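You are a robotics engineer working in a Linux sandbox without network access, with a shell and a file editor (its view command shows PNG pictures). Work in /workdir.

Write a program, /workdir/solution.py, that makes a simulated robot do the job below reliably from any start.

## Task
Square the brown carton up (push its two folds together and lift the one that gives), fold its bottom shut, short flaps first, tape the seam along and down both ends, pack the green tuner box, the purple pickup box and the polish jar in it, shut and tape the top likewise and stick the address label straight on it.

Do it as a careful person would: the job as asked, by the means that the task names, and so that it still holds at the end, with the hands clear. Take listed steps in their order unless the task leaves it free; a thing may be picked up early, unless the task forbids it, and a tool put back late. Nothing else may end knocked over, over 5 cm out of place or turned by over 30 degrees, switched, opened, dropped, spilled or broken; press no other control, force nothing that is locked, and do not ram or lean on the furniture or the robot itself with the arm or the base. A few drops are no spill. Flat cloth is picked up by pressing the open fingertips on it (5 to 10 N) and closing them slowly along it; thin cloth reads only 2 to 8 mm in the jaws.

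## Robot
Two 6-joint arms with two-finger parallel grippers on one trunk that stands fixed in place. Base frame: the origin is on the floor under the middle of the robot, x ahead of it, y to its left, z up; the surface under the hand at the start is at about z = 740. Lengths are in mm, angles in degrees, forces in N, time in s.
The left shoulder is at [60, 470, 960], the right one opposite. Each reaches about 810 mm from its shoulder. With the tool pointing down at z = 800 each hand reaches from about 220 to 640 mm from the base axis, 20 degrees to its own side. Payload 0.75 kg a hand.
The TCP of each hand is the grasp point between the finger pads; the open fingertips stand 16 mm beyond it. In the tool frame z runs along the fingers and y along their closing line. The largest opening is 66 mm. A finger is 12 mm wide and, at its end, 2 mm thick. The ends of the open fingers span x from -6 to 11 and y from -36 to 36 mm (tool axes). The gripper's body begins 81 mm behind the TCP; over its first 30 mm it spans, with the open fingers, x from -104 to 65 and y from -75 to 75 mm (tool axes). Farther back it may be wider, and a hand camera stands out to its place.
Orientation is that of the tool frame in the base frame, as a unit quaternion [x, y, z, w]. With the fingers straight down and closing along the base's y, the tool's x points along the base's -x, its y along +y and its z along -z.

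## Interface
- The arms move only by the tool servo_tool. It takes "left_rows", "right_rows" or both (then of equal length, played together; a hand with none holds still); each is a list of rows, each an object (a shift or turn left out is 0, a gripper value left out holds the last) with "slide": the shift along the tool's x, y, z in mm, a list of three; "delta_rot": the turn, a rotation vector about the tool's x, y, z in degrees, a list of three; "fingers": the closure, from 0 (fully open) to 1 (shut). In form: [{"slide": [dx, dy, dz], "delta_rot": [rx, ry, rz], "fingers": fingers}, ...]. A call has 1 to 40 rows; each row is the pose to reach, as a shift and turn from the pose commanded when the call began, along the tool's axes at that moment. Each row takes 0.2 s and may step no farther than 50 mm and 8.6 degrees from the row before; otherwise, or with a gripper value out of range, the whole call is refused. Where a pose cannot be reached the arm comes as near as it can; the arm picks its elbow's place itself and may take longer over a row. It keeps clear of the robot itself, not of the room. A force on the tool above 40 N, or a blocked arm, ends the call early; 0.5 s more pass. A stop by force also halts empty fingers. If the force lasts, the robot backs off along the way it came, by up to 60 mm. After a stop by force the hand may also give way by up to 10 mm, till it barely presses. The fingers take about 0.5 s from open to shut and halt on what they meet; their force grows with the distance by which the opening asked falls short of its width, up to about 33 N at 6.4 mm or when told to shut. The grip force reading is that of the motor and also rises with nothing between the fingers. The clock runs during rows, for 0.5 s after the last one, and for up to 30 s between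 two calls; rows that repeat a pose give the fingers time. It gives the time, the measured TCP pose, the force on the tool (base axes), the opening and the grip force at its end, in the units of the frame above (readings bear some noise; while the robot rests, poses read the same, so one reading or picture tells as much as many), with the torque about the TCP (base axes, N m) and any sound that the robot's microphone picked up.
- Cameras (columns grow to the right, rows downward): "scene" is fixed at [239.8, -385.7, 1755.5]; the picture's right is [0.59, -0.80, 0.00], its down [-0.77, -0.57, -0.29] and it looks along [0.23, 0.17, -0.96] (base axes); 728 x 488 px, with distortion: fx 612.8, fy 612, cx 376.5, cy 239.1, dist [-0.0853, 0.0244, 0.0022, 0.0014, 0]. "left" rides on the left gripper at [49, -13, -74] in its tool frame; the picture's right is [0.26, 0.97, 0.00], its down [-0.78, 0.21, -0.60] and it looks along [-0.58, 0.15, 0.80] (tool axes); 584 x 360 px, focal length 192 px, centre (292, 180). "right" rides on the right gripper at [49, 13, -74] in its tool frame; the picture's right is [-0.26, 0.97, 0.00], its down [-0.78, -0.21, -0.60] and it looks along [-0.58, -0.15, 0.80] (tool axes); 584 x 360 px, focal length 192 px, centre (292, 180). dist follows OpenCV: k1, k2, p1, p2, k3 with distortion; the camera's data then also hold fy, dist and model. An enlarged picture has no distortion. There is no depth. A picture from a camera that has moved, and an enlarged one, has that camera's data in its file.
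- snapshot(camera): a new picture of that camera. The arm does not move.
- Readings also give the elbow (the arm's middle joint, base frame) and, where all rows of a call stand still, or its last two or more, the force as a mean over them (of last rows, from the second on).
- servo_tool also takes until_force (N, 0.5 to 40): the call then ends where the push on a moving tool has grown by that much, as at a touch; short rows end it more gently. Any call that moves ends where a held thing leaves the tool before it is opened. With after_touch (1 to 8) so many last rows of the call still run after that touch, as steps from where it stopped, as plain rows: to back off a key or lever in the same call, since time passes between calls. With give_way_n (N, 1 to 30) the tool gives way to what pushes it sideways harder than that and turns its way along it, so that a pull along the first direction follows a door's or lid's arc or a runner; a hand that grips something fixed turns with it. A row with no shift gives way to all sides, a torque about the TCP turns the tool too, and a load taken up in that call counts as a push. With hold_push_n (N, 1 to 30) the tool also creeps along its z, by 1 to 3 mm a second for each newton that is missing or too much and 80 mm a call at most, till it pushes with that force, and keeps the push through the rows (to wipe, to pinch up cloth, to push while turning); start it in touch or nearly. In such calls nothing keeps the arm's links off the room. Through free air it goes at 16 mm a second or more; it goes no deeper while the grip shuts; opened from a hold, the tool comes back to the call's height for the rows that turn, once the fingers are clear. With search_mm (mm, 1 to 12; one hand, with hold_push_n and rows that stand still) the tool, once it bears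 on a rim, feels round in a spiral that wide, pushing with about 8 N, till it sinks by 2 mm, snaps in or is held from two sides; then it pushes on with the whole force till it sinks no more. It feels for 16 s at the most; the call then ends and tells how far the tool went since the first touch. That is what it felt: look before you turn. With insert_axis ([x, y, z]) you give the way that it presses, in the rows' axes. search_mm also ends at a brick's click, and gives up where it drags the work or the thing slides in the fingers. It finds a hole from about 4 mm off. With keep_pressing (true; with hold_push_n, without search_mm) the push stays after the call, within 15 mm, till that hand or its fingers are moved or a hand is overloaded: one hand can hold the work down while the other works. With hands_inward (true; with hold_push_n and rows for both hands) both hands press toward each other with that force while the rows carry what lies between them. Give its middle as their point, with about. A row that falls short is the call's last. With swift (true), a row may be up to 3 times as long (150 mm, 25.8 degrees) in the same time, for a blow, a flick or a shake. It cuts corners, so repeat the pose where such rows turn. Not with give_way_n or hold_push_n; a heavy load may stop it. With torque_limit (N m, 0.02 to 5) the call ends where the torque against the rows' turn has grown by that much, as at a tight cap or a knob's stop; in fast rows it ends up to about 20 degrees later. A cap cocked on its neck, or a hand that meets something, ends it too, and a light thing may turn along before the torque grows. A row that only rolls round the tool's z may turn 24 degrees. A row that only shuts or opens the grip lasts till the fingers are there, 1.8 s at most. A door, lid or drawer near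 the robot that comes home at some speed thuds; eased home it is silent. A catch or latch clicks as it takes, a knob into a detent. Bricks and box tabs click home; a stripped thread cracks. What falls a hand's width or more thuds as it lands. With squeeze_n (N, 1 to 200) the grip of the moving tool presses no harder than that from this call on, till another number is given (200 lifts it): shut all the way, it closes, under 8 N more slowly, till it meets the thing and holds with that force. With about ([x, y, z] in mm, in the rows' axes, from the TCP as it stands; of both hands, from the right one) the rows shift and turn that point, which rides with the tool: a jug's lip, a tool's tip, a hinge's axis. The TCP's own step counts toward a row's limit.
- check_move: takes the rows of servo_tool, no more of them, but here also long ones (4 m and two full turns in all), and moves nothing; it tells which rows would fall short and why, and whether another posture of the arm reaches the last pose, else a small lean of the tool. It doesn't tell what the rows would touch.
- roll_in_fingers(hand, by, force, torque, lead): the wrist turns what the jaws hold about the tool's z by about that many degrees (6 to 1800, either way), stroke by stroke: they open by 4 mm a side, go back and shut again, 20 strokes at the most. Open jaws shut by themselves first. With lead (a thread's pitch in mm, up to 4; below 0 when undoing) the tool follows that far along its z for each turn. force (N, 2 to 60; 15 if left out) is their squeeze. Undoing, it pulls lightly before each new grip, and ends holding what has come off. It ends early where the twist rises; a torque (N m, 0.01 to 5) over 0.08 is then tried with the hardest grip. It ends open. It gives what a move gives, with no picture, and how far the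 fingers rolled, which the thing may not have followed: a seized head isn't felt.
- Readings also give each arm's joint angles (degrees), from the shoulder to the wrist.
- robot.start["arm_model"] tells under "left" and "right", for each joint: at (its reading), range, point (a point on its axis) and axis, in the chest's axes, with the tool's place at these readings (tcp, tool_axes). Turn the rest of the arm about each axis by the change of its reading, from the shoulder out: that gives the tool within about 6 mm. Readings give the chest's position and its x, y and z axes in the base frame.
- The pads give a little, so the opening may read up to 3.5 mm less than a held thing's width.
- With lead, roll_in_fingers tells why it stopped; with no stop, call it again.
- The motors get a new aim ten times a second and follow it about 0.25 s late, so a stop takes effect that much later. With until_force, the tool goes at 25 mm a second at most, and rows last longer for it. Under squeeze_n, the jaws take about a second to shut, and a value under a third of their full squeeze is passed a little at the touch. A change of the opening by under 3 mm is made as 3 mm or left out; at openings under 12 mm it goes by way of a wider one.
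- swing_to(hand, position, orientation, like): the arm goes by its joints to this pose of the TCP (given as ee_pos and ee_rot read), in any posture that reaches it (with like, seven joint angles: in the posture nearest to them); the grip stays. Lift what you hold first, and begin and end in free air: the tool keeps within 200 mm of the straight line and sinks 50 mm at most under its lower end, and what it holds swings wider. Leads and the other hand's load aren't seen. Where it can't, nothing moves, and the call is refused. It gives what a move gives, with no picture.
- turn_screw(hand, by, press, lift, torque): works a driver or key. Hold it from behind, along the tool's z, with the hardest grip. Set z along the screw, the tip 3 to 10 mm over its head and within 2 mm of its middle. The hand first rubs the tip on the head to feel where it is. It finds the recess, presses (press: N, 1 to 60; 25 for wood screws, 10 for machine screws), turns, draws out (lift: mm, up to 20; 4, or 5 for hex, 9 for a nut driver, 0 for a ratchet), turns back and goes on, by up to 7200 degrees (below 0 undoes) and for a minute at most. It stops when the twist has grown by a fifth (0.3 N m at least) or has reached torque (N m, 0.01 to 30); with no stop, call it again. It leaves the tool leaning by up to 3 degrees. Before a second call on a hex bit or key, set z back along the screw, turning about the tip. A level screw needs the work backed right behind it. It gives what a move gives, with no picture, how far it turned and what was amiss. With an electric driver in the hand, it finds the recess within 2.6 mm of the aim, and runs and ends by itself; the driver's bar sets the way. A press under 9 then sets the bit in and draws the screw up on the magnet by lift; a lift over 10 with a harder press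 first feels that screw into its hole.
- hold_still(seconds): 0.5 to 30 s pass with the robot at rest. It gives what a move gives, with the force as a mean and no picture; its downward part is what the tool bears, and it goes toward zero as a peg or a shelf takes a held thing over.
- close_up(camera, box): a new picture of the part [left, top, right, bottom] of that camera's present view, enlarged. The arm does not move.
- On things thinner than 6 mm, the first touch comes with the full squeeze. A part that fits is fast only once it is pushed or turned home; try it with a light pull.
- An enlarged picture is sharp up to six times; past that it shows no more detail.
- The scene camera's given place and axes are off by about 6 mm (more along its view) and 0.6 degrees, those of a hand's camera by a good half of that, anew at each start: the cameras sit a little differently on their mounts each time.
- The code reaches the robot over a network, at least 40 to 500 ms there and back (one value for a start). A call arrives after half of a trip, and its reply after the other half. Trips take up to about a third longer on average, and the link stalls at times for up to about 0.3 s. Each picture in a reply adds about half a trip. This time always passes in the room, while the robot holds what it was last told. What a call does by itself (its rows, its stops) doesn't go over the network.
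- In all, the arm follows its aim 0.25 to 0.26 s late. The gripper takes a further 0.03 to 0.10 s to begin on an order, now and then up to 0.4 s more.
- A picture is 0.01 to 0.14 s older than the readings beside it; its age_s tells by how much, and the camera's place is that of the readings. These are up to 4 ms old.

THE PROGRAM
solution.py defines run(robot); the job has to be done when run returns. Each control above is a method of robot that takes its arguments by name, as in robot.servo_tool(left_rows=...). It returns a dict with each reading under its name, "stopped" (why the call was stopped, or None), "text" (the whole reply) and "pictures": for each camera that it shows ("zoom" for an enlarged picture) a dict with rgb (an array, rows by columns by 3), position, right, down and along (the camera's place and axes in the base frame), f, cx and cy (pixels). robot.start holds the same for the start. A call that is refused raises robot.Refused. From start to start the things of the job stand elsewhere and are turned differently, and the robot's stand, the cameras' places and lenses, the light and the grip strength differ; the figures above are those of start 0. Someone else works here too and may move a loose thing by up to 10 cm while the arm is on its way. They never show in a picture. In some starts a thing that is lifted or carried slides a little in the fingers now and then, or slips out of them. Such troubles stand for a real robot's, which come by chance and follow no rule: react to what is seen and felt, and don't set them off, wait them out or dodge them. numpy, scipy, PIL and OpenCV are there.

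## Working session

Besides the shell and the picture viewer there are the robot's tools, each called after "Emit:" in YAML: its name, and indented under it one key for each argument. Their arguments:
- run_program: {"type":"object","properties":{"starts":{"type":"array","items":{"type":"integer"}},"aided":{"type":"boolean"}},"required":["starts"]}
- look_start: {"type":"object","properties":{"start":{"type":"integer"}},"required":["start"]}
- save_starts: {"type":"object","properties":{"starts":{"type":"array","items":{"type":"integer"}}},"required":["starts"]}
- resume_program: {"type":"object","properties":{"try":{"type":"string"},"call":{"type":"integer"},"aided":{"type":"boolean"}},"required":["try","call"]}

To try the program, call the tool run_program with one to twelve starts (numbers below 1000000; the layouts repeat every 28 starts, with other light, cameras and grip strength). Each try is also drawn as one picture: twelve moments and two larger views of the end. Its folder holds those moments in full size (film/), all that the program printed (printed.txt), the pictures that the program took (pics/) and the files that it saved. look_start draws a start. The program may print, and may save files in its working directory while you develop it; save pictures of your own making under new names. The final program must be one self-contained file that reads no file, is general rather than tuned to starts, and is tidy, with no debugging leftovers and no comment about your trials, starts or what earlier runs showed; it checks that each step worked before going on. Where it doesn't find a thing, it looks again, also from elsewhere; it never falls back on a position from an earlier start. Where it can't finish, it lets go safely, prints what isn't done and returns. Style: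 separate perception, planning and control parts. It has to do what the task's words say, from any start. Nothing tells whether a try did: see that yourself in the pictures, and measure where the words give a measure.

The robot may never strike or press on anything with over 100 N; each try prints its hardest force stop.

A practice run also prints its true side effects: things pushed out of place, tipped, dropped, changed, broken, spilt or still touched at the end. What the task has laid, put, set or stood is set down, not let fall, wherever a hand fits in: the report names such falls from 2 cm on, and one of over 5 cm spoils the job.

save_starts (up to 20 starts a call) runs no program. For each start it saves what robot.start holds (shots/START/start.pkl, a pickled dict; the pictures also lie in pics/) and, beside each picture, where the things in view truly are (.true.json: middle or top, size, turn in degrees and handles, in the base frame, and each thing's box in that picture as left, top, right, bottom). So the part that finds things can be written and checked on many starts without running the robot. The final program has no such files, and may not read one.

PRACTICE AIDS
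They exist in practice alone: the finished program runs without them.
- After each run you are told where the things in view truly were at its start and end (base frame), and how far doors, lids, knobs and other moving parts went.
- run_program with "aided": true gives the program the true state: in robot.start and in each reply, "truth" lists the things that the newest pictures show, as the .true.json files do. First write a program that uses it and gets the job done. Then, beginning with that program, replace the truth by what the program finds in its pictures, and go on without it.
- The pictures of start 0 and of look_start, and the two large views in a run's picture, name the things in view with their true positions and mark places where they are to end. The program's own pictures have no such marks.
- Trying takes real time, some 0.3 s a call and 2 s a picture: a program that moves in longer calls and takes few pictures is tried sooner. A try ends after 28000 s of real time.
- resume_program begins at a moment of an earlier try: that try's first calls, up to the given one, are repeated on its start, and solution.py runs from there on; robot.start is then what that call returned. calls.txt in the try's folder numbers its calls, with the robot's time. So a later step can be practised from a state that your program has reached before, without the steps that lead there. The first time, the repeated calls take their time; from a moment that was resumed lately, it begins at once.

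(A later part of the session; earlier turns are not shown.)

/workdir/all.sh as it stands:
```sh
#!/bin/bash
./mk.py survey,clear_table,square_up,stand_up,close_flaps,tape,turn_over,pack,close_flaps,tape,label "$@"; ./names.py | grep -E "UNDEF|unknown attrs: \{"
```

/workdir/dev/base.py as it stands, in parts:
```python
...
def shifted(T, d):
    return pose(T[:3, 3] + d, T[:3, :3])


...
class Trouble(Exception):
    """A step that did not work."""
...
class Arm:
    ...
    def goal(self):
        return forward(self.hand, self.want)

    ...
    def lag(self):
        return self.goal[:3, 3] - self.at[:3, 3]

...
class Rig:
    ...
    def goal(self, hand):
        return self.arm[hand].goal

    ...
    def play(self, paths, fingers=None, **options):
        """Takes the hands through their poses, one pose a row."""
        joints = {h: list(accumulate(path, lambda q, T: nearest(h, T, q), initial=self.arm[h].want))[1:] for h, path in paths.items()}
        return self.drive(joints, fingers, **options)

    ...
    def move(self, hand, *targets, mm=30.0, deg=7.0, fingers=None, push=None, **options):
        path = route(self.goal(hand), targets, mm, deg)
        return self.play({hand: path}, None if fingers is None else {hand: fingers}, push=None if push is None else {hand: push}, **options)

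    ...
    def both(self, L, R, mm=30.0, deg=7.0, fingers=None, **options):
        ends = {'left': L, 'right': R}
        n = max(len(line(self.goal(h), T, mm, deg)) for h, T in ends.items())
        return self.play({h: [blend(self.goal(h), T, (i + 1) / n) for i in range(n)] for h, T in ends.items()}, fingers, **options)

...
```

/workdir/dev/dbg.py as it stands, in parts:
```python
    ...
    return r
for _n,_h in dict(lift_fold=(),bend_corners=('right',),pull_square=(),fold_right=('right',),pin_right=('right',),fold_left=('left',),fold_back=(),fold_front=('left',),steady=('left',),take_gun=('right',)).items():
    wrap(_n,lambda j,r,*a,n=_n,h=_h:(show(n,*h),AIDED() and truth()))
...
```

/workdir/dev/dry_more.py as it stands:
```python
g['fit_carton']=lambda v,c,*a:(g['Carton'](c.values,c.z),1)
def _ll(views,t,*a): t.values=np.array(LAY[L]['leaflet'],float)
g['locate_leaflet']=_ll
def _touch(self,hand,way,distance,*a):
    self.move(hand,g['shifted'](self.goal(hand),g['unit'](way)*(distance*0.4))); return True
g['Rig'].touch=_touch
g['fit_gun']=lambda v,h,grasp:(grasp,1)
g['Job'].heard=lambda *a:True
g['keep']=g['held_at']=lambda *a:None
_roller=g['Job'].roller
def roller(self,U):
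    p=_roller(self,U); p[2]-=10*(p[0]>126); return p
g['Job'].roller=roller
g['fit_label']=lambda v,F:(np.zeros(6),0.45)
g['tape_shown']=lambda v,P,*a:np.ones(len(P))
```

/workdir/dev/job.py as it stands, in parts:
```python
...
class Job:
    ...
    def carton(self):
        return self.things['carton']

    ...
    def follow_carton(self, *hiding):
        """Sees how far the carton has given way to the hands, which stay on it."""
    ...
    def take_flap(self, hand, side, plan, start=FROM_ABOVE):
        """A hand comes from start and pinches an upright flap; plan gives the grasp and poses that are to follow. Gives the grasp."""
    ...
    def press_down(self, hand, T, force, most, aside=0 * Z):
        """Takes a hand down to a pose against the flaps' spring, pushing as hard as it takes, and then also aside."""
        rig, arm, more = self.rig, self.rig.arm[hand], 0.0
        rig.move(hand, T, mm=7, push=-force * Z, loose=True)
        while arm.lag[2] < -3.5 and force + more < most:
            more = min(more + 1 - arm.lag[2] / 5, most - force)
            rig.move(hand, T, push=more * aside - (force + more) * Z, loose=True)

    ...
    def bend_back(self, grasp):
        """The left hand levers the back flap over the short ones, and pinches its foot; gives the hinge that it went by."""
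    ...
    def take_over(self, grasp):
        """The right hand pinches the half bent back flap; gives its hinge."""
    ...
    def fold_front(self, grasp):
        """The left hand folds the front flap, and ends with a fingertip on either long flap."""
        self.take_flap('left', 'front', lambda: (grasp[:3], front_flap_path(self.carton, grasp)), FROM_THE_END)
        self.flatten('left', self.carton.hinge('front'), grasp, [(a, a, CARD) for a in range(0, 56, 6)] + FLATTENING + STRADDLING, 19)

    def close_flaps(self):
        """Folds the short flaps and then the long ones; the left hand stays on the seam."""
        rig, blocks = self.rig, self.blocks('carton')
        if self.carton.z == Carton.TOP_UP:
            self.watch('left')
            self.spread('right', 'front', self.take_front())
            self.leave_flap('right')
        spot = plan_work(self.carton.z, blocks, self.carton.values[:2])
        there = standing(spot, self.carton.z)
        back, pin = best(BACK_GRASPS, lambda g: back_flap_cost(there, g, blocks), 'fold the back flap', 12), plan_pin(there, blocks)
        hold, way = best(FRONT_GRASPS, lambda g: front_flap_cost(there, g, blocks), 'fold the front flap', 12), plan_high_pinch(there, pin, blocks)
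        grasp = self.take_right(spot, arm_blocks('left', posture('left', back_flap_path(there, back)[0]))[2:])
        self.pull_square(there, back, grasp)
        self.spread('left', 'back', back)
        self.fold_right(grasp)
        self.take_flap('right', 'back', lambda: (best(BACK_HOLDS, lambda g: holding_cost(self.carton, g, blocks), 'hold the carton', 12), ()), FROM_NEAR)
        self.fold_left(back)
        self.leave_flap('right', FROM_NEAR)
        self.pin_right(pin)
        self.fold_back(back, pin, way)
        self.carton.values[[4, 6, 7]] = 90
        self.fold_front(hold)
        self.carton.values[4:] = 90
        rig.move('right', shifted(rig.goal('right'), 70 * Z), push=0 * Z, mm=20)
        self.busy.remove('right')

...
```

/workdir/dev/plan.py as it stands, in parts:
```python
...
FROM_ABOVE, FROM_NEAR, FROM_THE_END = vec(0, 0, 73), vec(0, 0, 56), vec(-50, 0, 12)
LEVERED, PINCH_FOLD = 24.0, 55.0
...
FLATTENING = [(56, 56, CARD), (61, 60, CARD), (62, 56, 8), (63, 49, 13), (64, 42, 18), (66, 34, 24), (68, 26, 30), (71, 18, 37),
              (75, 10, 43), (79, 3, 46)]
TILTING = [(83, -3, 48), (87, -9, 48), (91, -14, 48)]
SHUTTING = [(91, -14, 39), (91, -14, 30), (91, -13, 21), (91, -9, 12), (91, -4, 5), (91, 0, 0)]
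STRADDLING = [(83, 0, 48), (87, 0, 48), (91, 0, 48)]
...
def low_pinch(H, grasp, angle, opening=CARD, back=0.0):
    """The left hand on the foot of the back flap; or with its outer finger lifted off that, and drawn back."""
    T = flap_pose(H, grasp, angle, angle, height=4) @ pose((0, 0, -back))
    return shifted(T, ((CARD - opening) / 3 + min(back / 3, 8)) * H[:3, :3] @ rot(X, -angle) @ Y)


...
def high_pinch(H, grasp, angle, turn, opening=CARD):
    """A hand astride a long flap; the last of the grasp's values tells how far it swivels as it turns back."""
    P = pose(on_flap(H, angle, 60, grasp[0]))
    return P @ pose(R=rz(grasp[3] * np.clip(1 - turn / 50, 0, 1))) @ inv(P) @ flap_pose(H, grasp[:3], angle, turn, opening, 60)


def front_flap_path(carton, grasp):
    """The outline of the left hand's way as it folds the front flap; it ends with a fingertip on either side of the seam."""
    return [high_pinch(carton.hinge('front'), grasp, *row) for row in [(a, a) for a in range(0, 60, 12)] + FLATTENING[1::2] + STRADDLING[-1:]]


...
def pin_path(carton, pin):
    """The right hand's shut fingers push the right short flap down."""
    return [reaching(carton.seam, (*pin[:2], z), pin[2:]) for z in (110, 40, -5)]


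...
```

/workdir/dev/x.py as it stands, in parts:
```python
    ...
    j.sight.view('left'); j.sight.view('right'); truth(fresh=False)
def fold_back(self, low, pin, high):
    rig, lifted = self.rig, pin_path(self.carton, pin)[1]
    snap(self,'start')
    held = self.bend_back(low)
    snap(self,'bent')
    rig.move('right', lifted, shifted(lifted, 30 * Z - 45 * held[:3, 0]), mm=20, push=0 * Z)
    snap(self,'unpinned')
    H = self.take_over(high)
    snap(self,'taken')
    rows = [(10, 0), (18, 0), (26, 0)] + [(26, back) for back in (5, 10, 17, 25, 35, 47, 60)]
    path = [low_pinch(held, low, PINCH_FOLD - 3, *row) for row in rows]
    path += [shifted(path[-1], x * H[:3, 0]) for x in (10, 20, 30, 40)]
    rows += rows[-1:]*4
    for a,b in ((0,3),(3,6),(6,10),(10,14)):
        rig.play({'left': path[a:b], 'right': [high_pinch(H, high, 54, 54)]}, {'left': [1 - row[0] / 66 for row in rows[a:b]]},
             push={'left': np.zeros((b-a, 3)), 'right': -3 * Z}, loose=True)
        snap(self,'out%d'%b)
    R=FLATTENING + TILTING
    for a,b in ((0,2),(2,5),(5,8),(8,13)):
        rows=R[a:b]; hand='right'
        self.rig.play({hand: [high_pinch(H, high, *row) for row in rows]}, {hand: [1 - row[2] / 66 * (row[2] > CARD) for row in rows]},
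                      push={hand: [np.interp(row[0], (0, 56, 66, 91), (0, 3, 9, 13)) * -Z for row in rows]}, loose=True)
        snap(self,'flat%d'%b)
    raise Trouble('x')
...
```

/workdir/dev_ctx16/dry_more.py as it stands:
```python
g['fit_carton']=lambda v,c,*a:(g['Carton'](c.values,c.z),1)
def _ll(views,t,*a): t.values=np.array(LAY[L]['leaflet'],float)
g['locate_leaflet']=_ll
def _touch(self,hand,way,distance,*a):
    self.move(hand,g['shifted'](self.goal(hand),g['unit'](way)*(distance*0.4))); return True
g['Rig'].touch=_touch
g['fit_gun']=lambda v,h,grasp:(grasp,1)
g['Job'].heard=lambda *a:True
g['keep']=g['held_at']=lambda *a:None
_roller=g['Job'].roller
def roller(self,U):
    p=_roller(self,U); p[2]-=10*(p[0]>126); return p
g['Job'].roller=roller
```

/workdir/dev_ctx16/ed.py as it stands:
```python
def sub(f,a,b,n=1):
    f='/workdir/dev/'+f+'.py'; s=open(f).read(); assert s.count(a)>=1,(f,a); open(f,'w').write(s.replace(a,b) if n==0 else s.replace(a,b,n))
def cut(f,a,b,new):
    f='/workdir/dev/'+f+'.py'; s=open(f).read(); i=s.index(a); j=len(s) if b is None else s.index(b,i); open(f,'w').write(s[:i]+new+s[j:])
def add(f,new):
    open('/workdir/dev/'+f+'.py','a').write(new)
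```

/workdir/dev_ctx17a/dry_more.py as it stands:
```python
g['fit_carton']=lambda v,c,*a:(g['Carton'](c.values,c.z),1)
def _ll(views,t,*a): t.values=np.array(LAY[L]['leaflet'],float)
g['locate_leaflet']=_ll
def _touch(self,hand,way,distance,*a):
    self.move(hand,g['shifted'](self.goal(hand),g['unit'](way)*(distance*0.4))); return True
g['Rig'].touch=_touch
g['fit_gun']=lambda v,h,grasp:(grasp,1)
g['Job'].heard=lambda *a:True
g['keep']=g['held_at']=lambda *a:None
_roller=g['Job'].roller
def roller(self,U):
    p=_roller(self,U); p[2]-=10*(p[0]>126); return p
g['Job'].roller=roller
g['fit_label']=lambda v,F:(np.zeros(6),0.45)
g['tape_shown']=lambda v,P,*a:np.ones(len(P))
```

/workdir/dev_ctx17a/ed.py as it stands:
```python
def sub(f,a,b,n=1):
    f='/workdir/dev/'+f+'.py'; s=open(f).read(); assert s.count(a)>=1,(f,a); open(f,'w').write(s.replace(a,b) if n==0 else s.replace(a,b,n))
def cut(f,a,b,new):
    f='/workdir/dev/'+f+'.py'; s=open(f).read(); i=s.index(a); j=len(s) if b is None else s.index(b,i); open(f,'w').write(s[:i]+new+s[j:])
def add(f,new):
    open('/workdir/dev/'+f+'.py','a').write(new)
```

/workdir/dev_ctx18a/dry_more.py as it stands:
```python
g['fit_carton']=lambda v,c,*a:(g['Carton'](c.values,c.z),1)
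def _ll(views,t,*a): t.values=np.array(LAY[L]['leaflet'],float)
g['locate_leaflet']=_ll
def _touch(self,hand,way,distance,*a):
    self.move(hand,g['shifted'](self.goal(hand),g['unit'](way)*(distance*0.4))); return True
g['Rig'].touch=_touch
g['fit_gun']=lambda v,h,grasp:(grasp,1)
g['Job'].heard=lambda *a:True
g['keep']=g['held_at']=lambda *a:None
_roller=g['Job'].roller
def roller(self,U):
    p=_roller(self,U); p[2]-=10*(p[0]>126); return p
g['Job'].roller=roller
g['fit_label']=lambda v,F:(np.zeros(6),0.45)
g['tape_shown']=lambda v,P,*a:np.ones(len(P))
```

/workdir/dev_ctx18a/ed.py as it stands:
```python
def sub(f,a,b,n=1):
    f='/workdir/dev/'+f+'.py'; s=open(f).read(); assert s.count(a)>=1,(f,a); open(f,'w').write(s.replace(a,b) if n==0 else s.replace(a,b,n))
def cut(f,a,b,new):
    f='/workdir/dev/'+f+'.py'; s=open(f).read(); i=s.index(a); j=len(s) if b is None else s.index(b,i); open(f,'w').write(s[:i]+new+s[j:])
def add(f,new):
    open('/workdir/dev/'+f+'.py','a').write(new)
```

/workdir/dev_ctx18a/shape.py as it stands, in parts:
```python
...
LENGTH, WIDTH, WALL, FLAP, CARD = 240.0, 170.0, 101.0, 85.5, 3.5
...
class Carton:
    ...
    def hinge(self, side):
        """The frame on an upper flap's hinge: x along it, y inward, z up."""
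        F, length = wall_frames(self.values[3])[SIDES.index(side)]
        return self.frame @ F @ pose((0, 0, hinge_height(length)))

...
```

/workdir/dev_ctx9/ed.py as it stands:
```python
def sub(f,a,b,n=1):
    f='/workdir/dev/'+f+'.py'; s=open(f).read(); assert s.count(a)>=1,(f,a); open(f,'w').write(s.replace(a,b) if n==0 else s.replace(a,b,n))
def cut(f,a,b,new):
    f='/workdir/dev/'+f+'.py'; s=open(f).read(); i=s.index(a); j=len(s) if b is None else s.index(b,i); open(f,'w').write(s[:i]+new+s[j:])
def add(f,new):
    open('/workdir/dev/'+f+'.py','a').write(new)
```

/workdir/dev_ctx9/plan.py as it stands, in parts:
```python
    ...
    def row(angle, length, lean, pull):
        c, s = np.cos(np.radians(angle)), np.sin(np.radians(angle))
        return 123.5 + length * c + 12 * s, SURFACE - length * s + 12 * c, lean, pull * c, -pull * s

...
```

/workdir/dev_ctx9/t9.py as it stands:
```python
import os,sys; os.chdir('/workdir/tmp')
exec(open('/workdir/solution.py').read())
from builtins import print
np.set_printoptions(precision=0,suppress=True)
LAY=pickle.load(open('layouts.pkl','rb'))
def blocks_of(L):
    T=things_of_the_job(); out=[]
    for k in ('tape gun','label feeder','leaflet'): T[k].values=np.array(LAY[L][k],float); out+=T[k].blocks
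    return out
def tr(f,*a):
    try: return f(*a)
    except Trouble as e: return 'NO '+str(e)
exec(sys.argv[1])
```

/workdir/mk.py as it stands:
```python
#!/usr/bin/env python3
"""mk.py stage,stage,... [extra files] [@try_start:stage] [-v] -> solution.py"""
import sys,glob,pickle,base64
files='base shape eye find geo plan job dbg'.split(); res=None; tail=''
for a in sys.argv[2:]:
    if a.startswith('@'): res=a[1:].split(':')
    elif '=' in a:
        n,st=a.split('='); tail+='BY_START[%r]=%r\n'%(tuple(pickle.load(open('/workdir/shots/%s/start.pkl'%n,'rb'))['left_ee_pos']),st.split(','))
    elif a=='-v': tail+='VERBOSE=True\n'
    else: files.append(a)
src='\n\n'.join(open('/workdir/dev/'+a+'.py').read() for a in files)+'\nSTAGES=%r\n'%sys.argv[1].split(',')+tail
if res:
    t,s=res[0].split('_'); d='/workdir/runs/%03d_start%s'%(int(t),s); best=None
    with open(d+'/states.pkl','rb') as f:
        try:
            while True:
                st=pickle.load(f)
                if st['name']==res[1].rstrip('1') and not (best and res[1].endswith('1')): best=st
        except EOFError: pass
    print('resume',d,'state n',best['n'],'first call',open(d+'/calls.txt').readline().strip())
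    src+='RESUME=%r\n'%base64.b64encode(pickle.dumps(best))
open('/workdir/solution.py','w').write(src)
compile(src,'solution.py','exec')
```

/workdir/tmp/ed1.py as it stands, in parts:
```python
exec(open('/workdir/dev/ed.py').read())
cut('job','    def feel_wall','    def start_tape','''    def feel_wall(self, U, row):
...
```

```bash
cd /workdir; sed -n '/fold_left/,$p' runs/095_start3/log.txt | cut -c1-170
```

```text
[fold_left] #184 t=392 | L 429,-80,921 lag 1,-3,5 F -3,3,6 w 40
     ~  C 320,-237,876 y-58.0 t90; wall 87; Blrfb 112,50,-1,0
   ease 2,-3,10 4
   follow #192 0.42 399,-193,31,87,100,1,50,1 err 13,-12,-2,-1
   press r 2,2,0 7
   follow #197 0.74 390,-186,36,89,100,1,100,1 err 5,-4,0,0
[pin_right] #197 t=405 | R 405,-286,919 lag 2,2,0 F 2,1,10 w 0
     ~  C 313,-233,876 y-54.0 t90; wall 89; Blrfb 108,105,-1,0; Tlrfb 1,0,2,0
start | L 66,14,-11 62,-26,-11 lag -3,0,10 F 3,0,3 w 40 | R -88,134,-9 -88,134,-9 lag 1,-3,0 w 0
     ~  C 313,-233,876 y-54.0 t90; wall 89; Blrfb 108,105,-1,0; Tlrfb 1,0,2,0
   ease 2,-3,10 3
[bend_back] #203 t=414 | L 401,-75,933 lag 3,-1,1 F -4,12,5 w 5
bent | L 84,13,4 84,10,8 lag -2,-2,1 F 12,-4,5 w 5 | R -86,134,-11 -86,134,-11 lag -1,-3,3 w 0
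     ~  C 320,-236,875 y-49.0 t89; wall 88; Blrfb 91,109,-1,49; Tlrfb 1,0,0,-1
unpinned | L 84,12,4 84,10,7 lag -2,-1,1 F 13,-4,2 w 4 | R -125,129,67 -125,129,67 lag -1,-3,0 w 0
     ~  C 316,-234,874 y-51.0 t87; wall 88; Blrfb 90,88,-1,50; Tlrfb 1,0,0,0
   follow #212 0.54 390,-186,36,89,92,0,92,50 err 4,-6,-3,1
[take_over] #214 t=426 | R 473,-233,969 lag 2,-1,-2 F 12,0,-1 w 3
taken | L 84,12,4 84,10,7 lag -1,-1,1 F 5,-2,4 w 3 | R -86,49,41 -86,47,43 lag -2,-1,-2 w 3
     ~  C 313,-233,875 y-53.0 t88; wall 89; Blrfb 89,88,-1,49; Tlrfb 1,0,0,-
out3 | L 82,12,5 82,-4,26 lag 0,0,-2 F -18,6,-2 w 26 | R -87,51,38 -87,49,40 lag -1,-1,-3 w 3
     ~  C 312,-235,875 y-54.0 t88; wall 90; Blrfb 88,87,-1,50; Tlrfb 1,0,2,-
out6 | L 94,23,9 94,7,29 lag 0,3,-3 F -21,3,-4 w 26 | R -81,50,38 -81,49,40 lag -7,0,-3 w 3
     ~  C 308,-237,876 y-50.0 t88; wall 90; Blrfb 88,87,-1,50; Tlrfb 1,0,2,-
out10 | L 125,51,23 126,34,44 lag -1,0,0 F -16,4,-4 w 26 | R -85,51,38 -85,50,40 lag -3,-1,-3 w 3
     ~  C 309,-240,878 y-50.0 t88; wall 90; Blrfb 87,87,-1,50; Tlrfb 1,0,2,-
out14 | L 165,51,23 165,35,44 lag 0,0,0 F -14,5,-3 w 26 | R -85,51,38 -85,50,40 lag -2,-1,-3 w 3
     ~  C 309,-240,878 y-50.0 t88; wall 90; Blrfb 87,87,-1,50; Tlrfb 1,0,2,-1
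flat2 | L 166,51,23 166,35,44 lag -1,0,0 F -12,5,-3 w 26 | R -86,55,32 -86,53,35 lag -1,-1,-4 w 2
     ~  C 309,-240,877 y-51.0 t88; wall 90; Blrfb 87,87,-1,56; Tlrfb 1,0,2,-1
flat5 | L 166,51,23 166,35,44 lag -1,0,0 F -11,4,-3 w 26 | R -87,69,17 -88,55,30 lag 0,-2,-1 w 19
     ~  C 300,-241,876 y-54.0 t90; wall 89; Blrfb 87,87,-1,51; Tlrfb 1,0,2,-1
flat8 | L 166,51,23 166,35,44 lag -2,0,-1 F -11,4,-4 w 26 | R -84,92,11 -88,56,23 lag 0,0,-1 w 38
     ~  C 299,-242,876 y-54.0 t90; wall 89; Blrfb 88,88,-1,60; Tlrfb 1,0,2,-2
flat13 | L 167,51,24 167,35,45 lag -2,0,-1 F -9,3,-3 w 26 | R -80,108,13 -88,61,2 lag 0,-2,0 w 49
     ~  C 299,-241,876 y-54.0 t90; wall 89; Blrfb 89,89,-1,90; Tlrfb 1,0,-,-1
FAILED close_flaps #240 Trouble('x') fold_back:2744 < close_flaps:2199 < run:2629
     ~ end C 300,-241,876 y-54.0 t90; wall 89; Blrfb 89,89,-1,90; Tlrfb 1,0,-,-1
[end] #241 t=446 | L 328,-26,962 lag 1,-2,-1 F 2,-9,-3 w 26 | R 442,-253,935 lag 1,1,0 F -12,-2,13 w 49
```

```bash
cd /workdir; grep -h "press the back" runs/09[13]_*/log.txt | sort | uniq -c; python3 dev/t9.py "
c=standing((400,-200,30),Carton.BOTTOM_UP); H=c.hinge('back')
def fp(op,side): return np.vstack([lattice(np.linspace(-3 - 0.25 * d, 11 + 0.24 * d,3), [side * (op / 2 + w) for w in (0, 2 + 0.36 * d)], (16 - d,)) for d in np.arange(0,66,3.)])
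for g in [(-88,-68,180,-10),(-88,-60,180,-10),(-88,-52,180,-10),(-88,-45,180,-10),(-97,-68,180,-10)]:
  o=[]
  for row in [(61,60,CARD),(64,64,CARD),(67,67,CARD),(70,70,CARD),(73,73,CARD)]+FLATTENING[2:]+TILTING:
    T=inv(H)@high_pinch(H,g,*row); P=apply(T,np.vstack([fp(row[2],1),fp(row[2],-1)])); B=apply(T,BODY)
    Pi=apply(T,fp(row[2],1)); Po=apply(T,fp(row[2],-1))
    if Pi[:,1].mean()<Po[:,1].mean(): Pi=Po
    o.append('%d:%d/%d'%(row[0],Pi[Pi[:,0]>-124][:,2].min(),min(b.distance(apply(H,B)).min() for b in (body_block(c),flap_block(c,'front',0,CARD)))))
  print(g,*o)
"
```

```text
     21 plan press the back fla (-88 -68 180 -10) 0.9
      5 plan press the back fla (-97 -52 180 -10) 1.0
(-88, -68, 180, -10) 61:16/34 64:13/32 67:10/30 70:6/29 73:3/26 62:13/34 63:10/36 64:8/35 66:6/36 68:7/32 71:7/29 75:7/26 79:8/23 83:9/24 87:10/27 91:10/31
(-88, -60, 180, -10) 61:19/23 64:15/20 67:12/18 70:8/16 73:4/14 62:15/24 63:13/26 64:12/28 66:10/26 68:8/23 71:7/20 75:7/17 79:8/15 83:9/16 87:10/22 91:10/28
(-88, -52, 180, -10) 61:21/11 64:17/9 67:13/8 70:9/8 73:5/8 62:18/12 63:16/15 64:13/19 66:10/16 68:8/13 71:7/10 75:7/7 79:9/6 83:9/11 87:10/21 91:10/29
(-88, -45, 180, -10) 61:23/4 64:18/0 67:14/-1 70:10/0 73:6/2 62:20/5 63:16/10 64:13/10 66:10/6 68:8/3 71:7/0 75:8/0 79:9/6 83:10/14 87:10/25 91:10/33
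(-97, -68, 180, -10) 61:19/40 64:15/38 67:12/37 70:9/35 73:6/32 62:15/40 63:11/41 64:9/41 66:7/42 68:7/41 71:7/38 75:7/35 79:8/32 83:9/33 87:10/35 91:10/39
```

```bash
cd /workdir; python3 - <<'E'
exec(open('/workdir/dev/ed.py').read())
cut('job',"    def fold_back(self, low, pin, high):","    def close_flaps(self):",'''    def hand_over(self, low, pin, high):
        """The left hand bends the back flap over the short ones and leaves it to the right one; gives its hinge."""
        rig, lifted = self.rig, pin_path(self.carton, pin)[1]
        held = self.bend_back(low)
        rig.move('right', lifted, shifted(lifted, 30 * Z - 45 * held[:3, 0]), mm=20, push=0 * Z)
        H = self.take_over(high)
        rows = [(10, 0), (18, 0), (26, 0)] + [(26, back) for back in (5, 10, 17, 25, 35, 47, 60)]
        path = [low_pinch(held, low, PINCH_FOLD - 3, *row) for row in rows]
        path += [shifted(path[-1], x * H[:3, 0]) for x in (10, 20, 30, 40)] + [shifted(path[-1], 40 * H[:3, 0] + z * Z) for z in (20, 40, 60)]
        rig.play({'left': path, 'right': [high_pinch(H, high, 54, 54)]}, {'left': [1 - row[0] / 66 for row in rows]},
                 push={'left': np.zeros((len(path), 3)), 'right': -4 * Z}, loose=True)
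        self.busy.remove('left')
        return H

    def flatten(self, hand, H, grasp, rows, force):
        """Takes a hand on a long flap through rows of the flap's angle, the hand's turn and the opening, and presses."""
        self.rig.play({hand: [high_pinch(H, grasp, *row) for row in rows]}, {hand: [1 - row[2] / 66 * (row[2] > CARD) for row in rows]},
                      push={hand: [np.interp(row[0], (0, 54, 66, 91), (0, 4, 10, 13)) * -Z for row in rows]}, loose=True)
        self.press_down(hand, self.rig.goal(hand), force, force + 3)
        if self.rig.arm[hand].lag[2] > 9:
            raise Trouble('a long flap has slipped away')

    def fold_long(self, H, back, front):
        """Each hand lays its long flap flat while the other one keeps the carton from sliding; the left one ends on both."""
        self.take_flap('left', 'front', lambda: (front[:3], front_flap_path(self.carton, front)), FROM_THE_END)
        for rows in (FLATTENING + TILTING, SHUTTING):
            self.flatten('right', H, back, rows, 13)
        self.carton.values[[4, 6, 7]] = 90
        self.follow_carton()
        self.flatten('left', self.carton.hinge('front'), front, [(a, a, CARD) for a in range(0, 56, 6)] + FLATTENING + STRADDLING, 19)
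        self.carton.values[5] = 90

''')
sub('job',"""        self.fold_back(back, pin, way)
        self.carton.values[[4, 6, 7]] = 90
        self.fold_front(hold)
        self.carton.values[4:] = 90
""","""        self.fold_long(self.hand_over(back, pin, way), way, hold)
""")
sub('dbg',"fold_back=(),fold_front=('left',)","hand_over=(),fold_long=('left',)")
E
./all.sh; ./mk.py close_flaps @93_5:stand_up
```

```text
resume /workdir/runs/093_start5 state n 182 first call 1 1.9 s servo_tool
```

Emit:
resume_program:
  try: "093_start5"
  call: 182
  aided: true

```text
start 5: the program ran to its end; ended at 494 s after 85 calls; force stops 0; side effects: parts carton back bottom is still touched; parts carton front bottom is still touched; pc pickup is still touched; pc tuners is still touched; pc polish is still touched; picture: runs/096_start5/film.png
truly, at the start (base frame, mm): brown carton middle [491.0, -70.0, 742.0], turned -85.0 degrees; green tuner box middle [544.0, 180.0, 757.0], turned -90.0 degrees; brown carton inside top [447.0, -73.0, 828.0], turned -85.0 degrees; purple pickup box middle [436.0, 155.0, 759.0], turned -22.0 degrees; polish jar middle [483.0, 323.0, 761.0], turned -119.0 degrees; address label middle [605.0, 245.0, 815.0], turned -111.0 degrees; brown carton left bottom flap middle [399.0, -42.0, 749.0], turned to 0.0 degrees (shut 90.0, open 0.0); brown carton front bottom flap middle [398.0, -77.0, 742.0], turned to 0.0 degrees (shut 90.0, open 0.0); brown carton left wall middle [488.0, -35.0, 749.0], turned to 2.0 degrees (shut 90.0, open 0.0); brown carton back bottom flap middle [412.0, -247.0, 752.0], turned to 0.0 degrees (shut 90.0, open 0.0); brown carton back wall middle [505.0, -239.0, 752.0], turned to 178.0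 degrees (shut 90.0, open 0.0); brown carton left top flap middle [578.0, -27.0, 749.0], turned to 0.0 degrees (shut 90.0, open 0.0); brown carton front top flap middle [585.0, -62.0, 742.0], turned to 0.0 degrees (shut 90.0, open 0.0); label feeder middle [661.0, 224.0, 777.0], turned -111.0 degrees
truly, at the end (base frame, mm): brown carton middle [303.0, -254.0, 875.0], turned -59.0 degrees; green tuner box middle [1.0, 86.0, 850.0], turned 179.0 degrees; brown carton inside top [377.0, -209.0, 921.0], turned -59.0 degrees; purple pickup box middle [2.0, -81.0, 852.0], turned -1.0 degrees; polish jar middle [4.0, 0.0, 854.0], turned -119.0 degrees; address label middle [605.0, 245.0, 815.0], turned -111.0 degrees; brown carton left bottom flap middle [337.0, -140.0, 922.0], turned to 90.0 degrees (shut 90.0, open 0.0); brown carton left wall middle [315.0, -103.0, 875.0], turned to 90.9 degrees (shut 90.0, open 0.0); brown carton right bottom flap middle [416.0, -276.0, 924.0], turned to 90.0 degrees (shut 90.0, open 0.0); brown carton front bottom flap middle [340.0, -231.0, 926.0], turned to 90.3 degrees (shut 90.0, open 0.0); brown carton back bottom flap middle [413.0, -184.0, 927.0], turned to 90.3 degrees (shut 90.0, open 0.0); brown carton right wall middle [440.0, -312.0, 878.0], turned to 90.9 degrees (shut 90.0, open 0.0); brown carton back wall middle [451.0, -162.0, 878.0], turned to 89.1 degrees (shut 90.0, open 0.0); brown carton front top flap middle [304.0, -254.0, 782.0], turned to -1.3 degrees (shut 90.0, open 0.0); brown carton back top flap middle [451.0, -163.0, 784.0], turned to 2.8 degrees (shut 90.0, open 0.0); brown carton right top flap middle [441.0, -313.0, 788.0], turned to -0.0 degrees (shut 90.0, open 0.0)
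truly, parts that move: brown carton left bottom flap turns from 90 (shut) to 0 (open) degrees: 0 at the start, 0 to 111.8 on the way, 90 at the end; brown carton front bottom flap turns from 90 (shut) to 0 (open) degrees: 0 at the start, -1.9 to 90.3 on the way, 90.3 at the end; brown carton left wall turns from 90 (shut) to 0 (open) degrees: 2 at the start, 2 to 134.7 on the way, 90.9 at the end; brown carton back bottom flap turns from 90 (shut) to 0 (open) degrees: 0 at the start, -1.1 to 90.3 on the way, 90.3 at the end; brown carton back wall turns from 90 (shut) to 0 (open) degrees: 178 at the start, 45.3 to 178 on the way, 89.1 at the end; brown carton left top flap turns from 90 (shut) to 0 (open) degrees: 0 at the start, 0 to 1.2 on the way, 0.9 at the end; brown carton front top flap turns from 90 (shut) to 0 (open) degrees: 0 at the start, -1.3 to 2.7 on the way, -1.3 at the end; brown carton back top flap turns from 90 (shut) to 0 (open) degrees: 0 at the start, -2.3 to 4.4 on the way, 2.8 at the end
```

```bash
cd /workdir; sed -n '/fold_left/,$p' runs/096_start5/log.txt | cut -c1-150; ./all.sh
```

```text
[fold_left] #221 t=434 | L 428,-81,924 lag 1,-2,2 F 3,-3,11 w 40
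     ~  C 315,-252,876 y-60.0 t90; wall 89; Blrfb 107,51,0,0
   ease 3,-2,9 4
   follow #229 0.55 395,-191,29,87,100,-1,50,1 err 14,4,-2,-1
   press r 3,2,1 7
   follow #234 0.88 397,-188,33,88,100,-1,100,1 err 7,10,2,0
[pin_right] #234 t=446 | R 397,-285,918 lag 3,2,1 F 3,1,8 w 0
     ~  C 313,-241,876 y-59.0 t90; wall 88; Blrfb 111,105,0,1; Tlrfb 1,0,1,0
   ease 3,-1,8 3
[bend_back] #238 t=454 | L 417,-77,932 lag 2,-2,2 F -4,16,5 w 6
   follow #243 0.58 397,-188,33,88,92,0,92,50 err 7,12,1,0
[take_over] #245 t=463 | R 478,-240,969 lag 2,-1,-3 F 14,-1,-1 w 3
[hand_over] #246 t=467 | L 345,-25,1019 lag 0,-3,1 F 0,1,-7 w 26 | R 477,-242,966 lag 1,-1,-3 F 11,1,0 w 3
     ~  C 307,-252,877 y-56.0 t88; wall 89; Blrfb 86,87,0,49; Tlrfb -,0,2,-
   see #251 0.63 0.63 387,-197,35,90,92,-4,92,53 err 6,7,1,1
   press r 0,0,-4 16
   press r 2,0,-3 13
   follow #262 0.79 383,-201,32,91,90,-4,90,90 err 8,9,1,-1
   press l 4,-3,1 19
[fold_long] #264 t=492 | L 331,-126,934 lag 4,-3,1 F 3,-13,28 w 48
     ~  C 304,-254,876 y-59.0 t90; wall 91; Blrfb 90,90,90,90; Tlrfb 0,0,-1,1
     ~ close_flaps done #267 t=494 cpu 9: C 303,-254,876 y-59.0 t89; wall 90; Blrfb 90,90,90,90; Tlrfb 0,0,-1,2
```

```bash
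cd /workdir; cat dev/t10.py | head -40; sed -n '/^def fit_carton/,/^def /p' dev/find.py; sed -n '/^class Model/,$p' dev/eye.py
```

```text
import sys,json; sys.path.insert(0,'/workdir/dev')
from pic import pic
def loadall(f):
    out=[]
    with open(f,'rb') as h:
        try:
            while True: out.append(pickle.load(h))
        except EOFError: pass
    return out
def picture(f):
    p=json.load(open(f[:-4]+'.json')); p['rgb']=cv2.imread(f)[...,::-1]; return p
def campose(p): return pose(p['position'],Rotation.from_matrix(np.column_stack([p[k] for k in ('right','down','along')])).as_matrix())
class Run:
    def __init__(s,d):
        s.d=d; s.log=open(d+'/log.txt').read(); s.moves=loadall(d+'/moves.pkl'); s.states=loadall(d+'/states.pkl')
        s.optics=Optics(); s.optics.__dict__.update(s.states[0]['optics'])
        s.mount={}
        for h in HANDS:
            m=[m for m in s.moves if m['h']==h][0]
        calls=[l.split() for l in open(d+'/calls.txt').read().split('\n') if l[:1].isdigit()]
        n=[int(c[0]) for c in calls if c[-1]=='snapshot'][3]
        for i,h in enumerate(HANDS): s.mount[h]=inv(forward(h,s.last(h,n)['read']))@campose(picture(pic(d,n+i)))
    def last(s,h,n): return [m for m in s.moves if m['h']==h and m['n']<=n][-1]
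    def view(s,n):
        f=pic(s.d,n); cam=f[:-4].split('_')[-1]; p=picture(f); read=None
        if cam in HANDS:
            r=s.last(cam,n)['read']; read=min(postures(cam,campose(p)@inv(s.mount[cam])),key=lambda q:np.abs(q-r).sum())
        v=View(cam,p,read,s.optics); solids=[]
        for h in HANDS:
            m=s.last(h,n); q=(read if h==cam else m['read'])+s.optics.error[h][:6]; solids+=[column(h).corners]
            if h==cam:
                v.at=forward(h,q)
                solids+=[apply(v.at,np.vstack([finger_points(m['w'],k),lattice((-26,28),[k*(m['w']/2+w) for w in (0,40)],(-36,-64))])) for k in(-1,1)]
            else: solids+=[b.corners for b in arm_blocks(h,q)]
        v.hide_robot(solids)
        if cam in HANDS: v.hidden[300:]=1
        return v
def fit_carton(views, guess, flaps=3.0):
    """The carton that best matches the views, near a guess whose flaps' angles are known that well; and how well it does."""
    lying = guess.z == Carton.LYING
    model = Model(guess.parts, guess.values, [25, 25, 10, 15 if lying else 4 if guess.z == Carton.BOTTOM_UP else 1, *np.broadcast_to(flaps, 4)], views)
    fit([model], (20, 14, 9, 6, 4, 3, 3))
    return Carton(model.values, guess.z), model.agreement if model.seen > 40 else 0.0


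def fit_gun(views, hand, grasp):
class Model:
    """A thing in some views: parts(values) gives its solids by colour; the values are expected within spread."""

    def __init__(self, parts, values, spread, views):
        self.parts, self.views = parts, views
        self.values, self.spread = np.array(values, float), np.array(spread, float)
        self.expected = self.values.copy()
        self.agreement, self.seen = 0.0, 0

    def measure(self, reach, calibrate):
        """For each view: how far the edges lie off the outline, and how that changes with the values and the camera's errors."""
        variants = [self.parts(v) for v in [self.values] + list(self.values + 0.05 * np.eye(len(self.values)))]
        good = total = 0
        for view in self.views:
            T, error = view.pose(), view.optics.error[view.camera]
            moved = [view.pose(error + 0.05 * e) for e in np.eye(len(error))] if calibrate else []
            for colour, solids in variants[0].items():
                ends, share, normals = view.outline(solids, T)
                if len(ends):
                    points = between(np.vstack(solids), ends, share)
                    at = view.project(points, T)
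                    shift, plain = view.edges(colour, at, normals, reach)
                    good, total = good + np.sum(plain & (np.abs(shift) < 2)), total + len(at)
                    others = [view.project(between(np.vstack(v[colour]), ends, share), T) for v in variants[1:]]
                    others += [view.project(points, M) for M in moved]
                    yield view.camera, shift[plain], ((np.array(others) - at) * normals).sum(2).T[plain] / 0.05
        self.agreement, self.seen = good / max(total, 1), int(good)


def fit(models, reaches=(24, 16, 10, 6, 4, 3, 3), optics=None):
    """Moves the models, and the cameras of the optics if given, till the outlines lie on the colours' edges."""
    cameras = list(ERRORS) if optics else []
    blocks = [m.values for m in models] + [optics.error[c] for c in cameras]
    starts = np.cumsum([0] + [len(b) for b in blocks])
    spread = np.concatenate([m.spread for m in models] + [ERRORS[c] for c in cameras])
    expected = np.concatenate([m.expected for m in models] + [0 * ERRORS[c] for c in cameras])
    for reach in reaches:
        J, r = [np.zeros((0, len(spread)))], [np.zeros(0)]
        for i, model in enumerate(models):
            for camera, shift, change in model.measure(reach, bool(optics)):
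                columns = [i] + ([len(models) + cameras.index(camera)] if optics else [])
                J.append(np.zeros((len(shift), len(spread))))
                J[-1][:, np.concatenate([np.arange(starts[k], starts[k + 1]) for k in columns])] = change
                r.append(shift)
        J, r, step = np.vstack(J), np.concatenate(r), np.zeros(len(spread))
        for scale in (reach, reach / 2, reach / 4, reach / 4):
            w = 1 / (1 + ((r - J @ step) / scale) ** 2) ** 2 / (0.8 * reach) ** 2
            step = np.linalg.solve(J.T @ (J * w[:, None]) + np.diag(spread ** -2.0),
                                   J.T @ (w * r) + (expected - np.concatenate(blocks)) / spread ** 2)
        for block, first in zip(blocks, starts):
            block += step[first:first + len(block)]
```

```bash
cd /workdir; python3 dev/t9.py "
exec(open('/workdir/dev/t10.py').read())
d='/workdir/runs/096_start5'
R=Run('/workdir/runs/093_start5'); R.d=d; R.moves+=[]; R.moves=[m for m in R.moves if m['n']<=182]+loadall(d+'/moves.pkl')
calls=[l.split() for l in open(d+'/calls.txt').read().split('\n') if l[:1].isdigit()]
print(calls[:2],len(glob.glob(d+'/pics/*.png')))
vs=[R.view(n) for n in (249,250,251)]
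c=Carton((387,-197,35,90,92,-4,92,53),Carton.BOTTOM_UP)
for v in vs:
    m=Model(c.parts,c.values,[.01]*8,[v]); list(m.measure(3,False)); print(v.camera,m.agreement,m.seen)
im=[cv2.resize(draw(v,[(c.solids,(0,255,0))],k=2),(780,500)) for v in vs]
cv2.imwrite('m.jpg',np.vstack([np.hstack(im[:2]),np.hstack([im[2],im[2]*0])]))
" 2>&1 | tail
```

```text
Traceback (most recent call last):
  File "/workdir/dev/t9.py", line 39, in <module>
    exec(sys.argv[1])
    ~~~~^^^^^^^^^^^^^
  File "<string>", line 6, in <module>
NameError: name 'glob' is not defined. Did you forget to import 'glob'?
```

View /workdir/tmp/m.jpg

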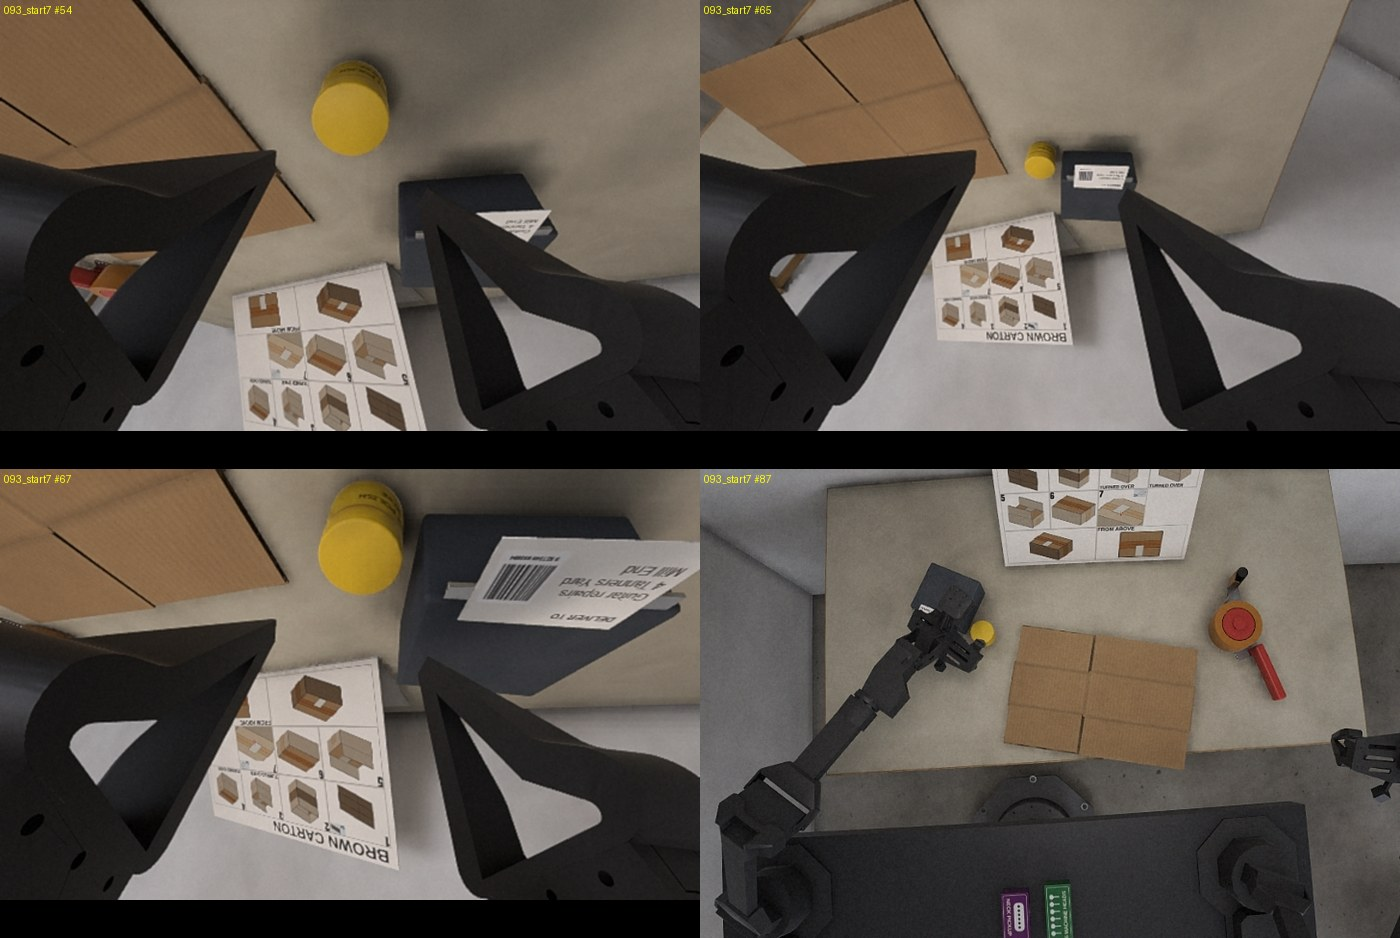

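```bash
cd /workdir && ls && cp -r dev dev_ctx19 && cat all.sh && cat final.py | head -60 && wc -l dev/*.py
```

```text
__pycache__
all.sh
dev
dev_ctx16
dev_ctx17a
dev_ctx18a
dev_ctx9
dry.py
final.py
lg.sh
mk.py
mk.sh
names.py
pics
runs
shots
sim.sh
solution.py
start0
tmp
#!/bin/bash
./mk.py survey,clear_table,square_up,stand_up,close_flaps,tape,turn_over,pack,close_flaps,tape,label "$@"; ./names.py | grep -E "UNDEF|unknown attrs: \{"
#!/usr/bin/env python3
"""final.py -> solution.py without the development part"""
src='\n\n'.join(open('/workdir/dev/'+a+'.py').read().rstrip('\n')+'\n' for a in 'base shape eye find geo plan job main'.split())
open('/workdir/solution.py','w').write(src)
compile(src,'solution.py','exec')
print(len(src.split('\n')),'lines')
   378 dev/base.py
   253 dev/base_old.py
    26 dev/bird.py
    27 dev/camerr.py
   171 dev/dbg.py
    15 dev/dry_more.py
    18 dev/e1.py
     6 dev/e2.py
    11 dev/e3.py
    12 dev/e4.py
    35 dev/e5.py
    18 dev/e6.py
    23 dev/e7.py
    16 dev/e8.py
     6 dev/ed.py
   210 dev/eye.py
   208 dev/find.py
    48 dev/fitcam.py
    27 dev/fitcam2.py
    32 dev/fitj.py
    30 dev/fitj2.py
    86 dev/geo.py
    20 dev/gun0.py
    23 dev/gungeo.py
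   913 dev/job.py
    16 dev/lay.py
    19 dev/main.py
    19 dev/mont.py
    11 dev/mv.py
     7 dev/pic.py
   547 dev/plan.py
    10 dev/plat.py
     8 dev/q.py
   185 dev/shape.py
   104 dev/sq.py
    14 dev/sum.py
    49 dev/t1.py
    37 dev/t10.py
    30 dev/t2.py
    26 dev/t3.py
    13 dev/t4.py
    21 dev/t5.py
    20 dev/t6.py
    13 dev/t7.py
    22 dev/t8.py
    39 dev/t9.py
    13 dev/viewcal.py
    31 dev/x.py
     7 dev/x2.py
  3873 total
```

```bash
cd /workdir && ./all.sh && time ./dry.py 5 2>&1 | tail -20
```

```text
(no output)
```

```bash
cd /workdir && ./all.sh; time ./dry.py 5 2>&1 | tail -20
```

```text
FAILED close_flaps Trouble('the back flap does not bend')
5 ["FAILED close_flaps #126 Trouble('the back flap does not bend') bend_back:2134 < g:2669 < hand_over:2154 < g:2669 < close_flaps:2202\n"]
real	0m22.206s
user	0m22.336s
sys	0m0.040s
```

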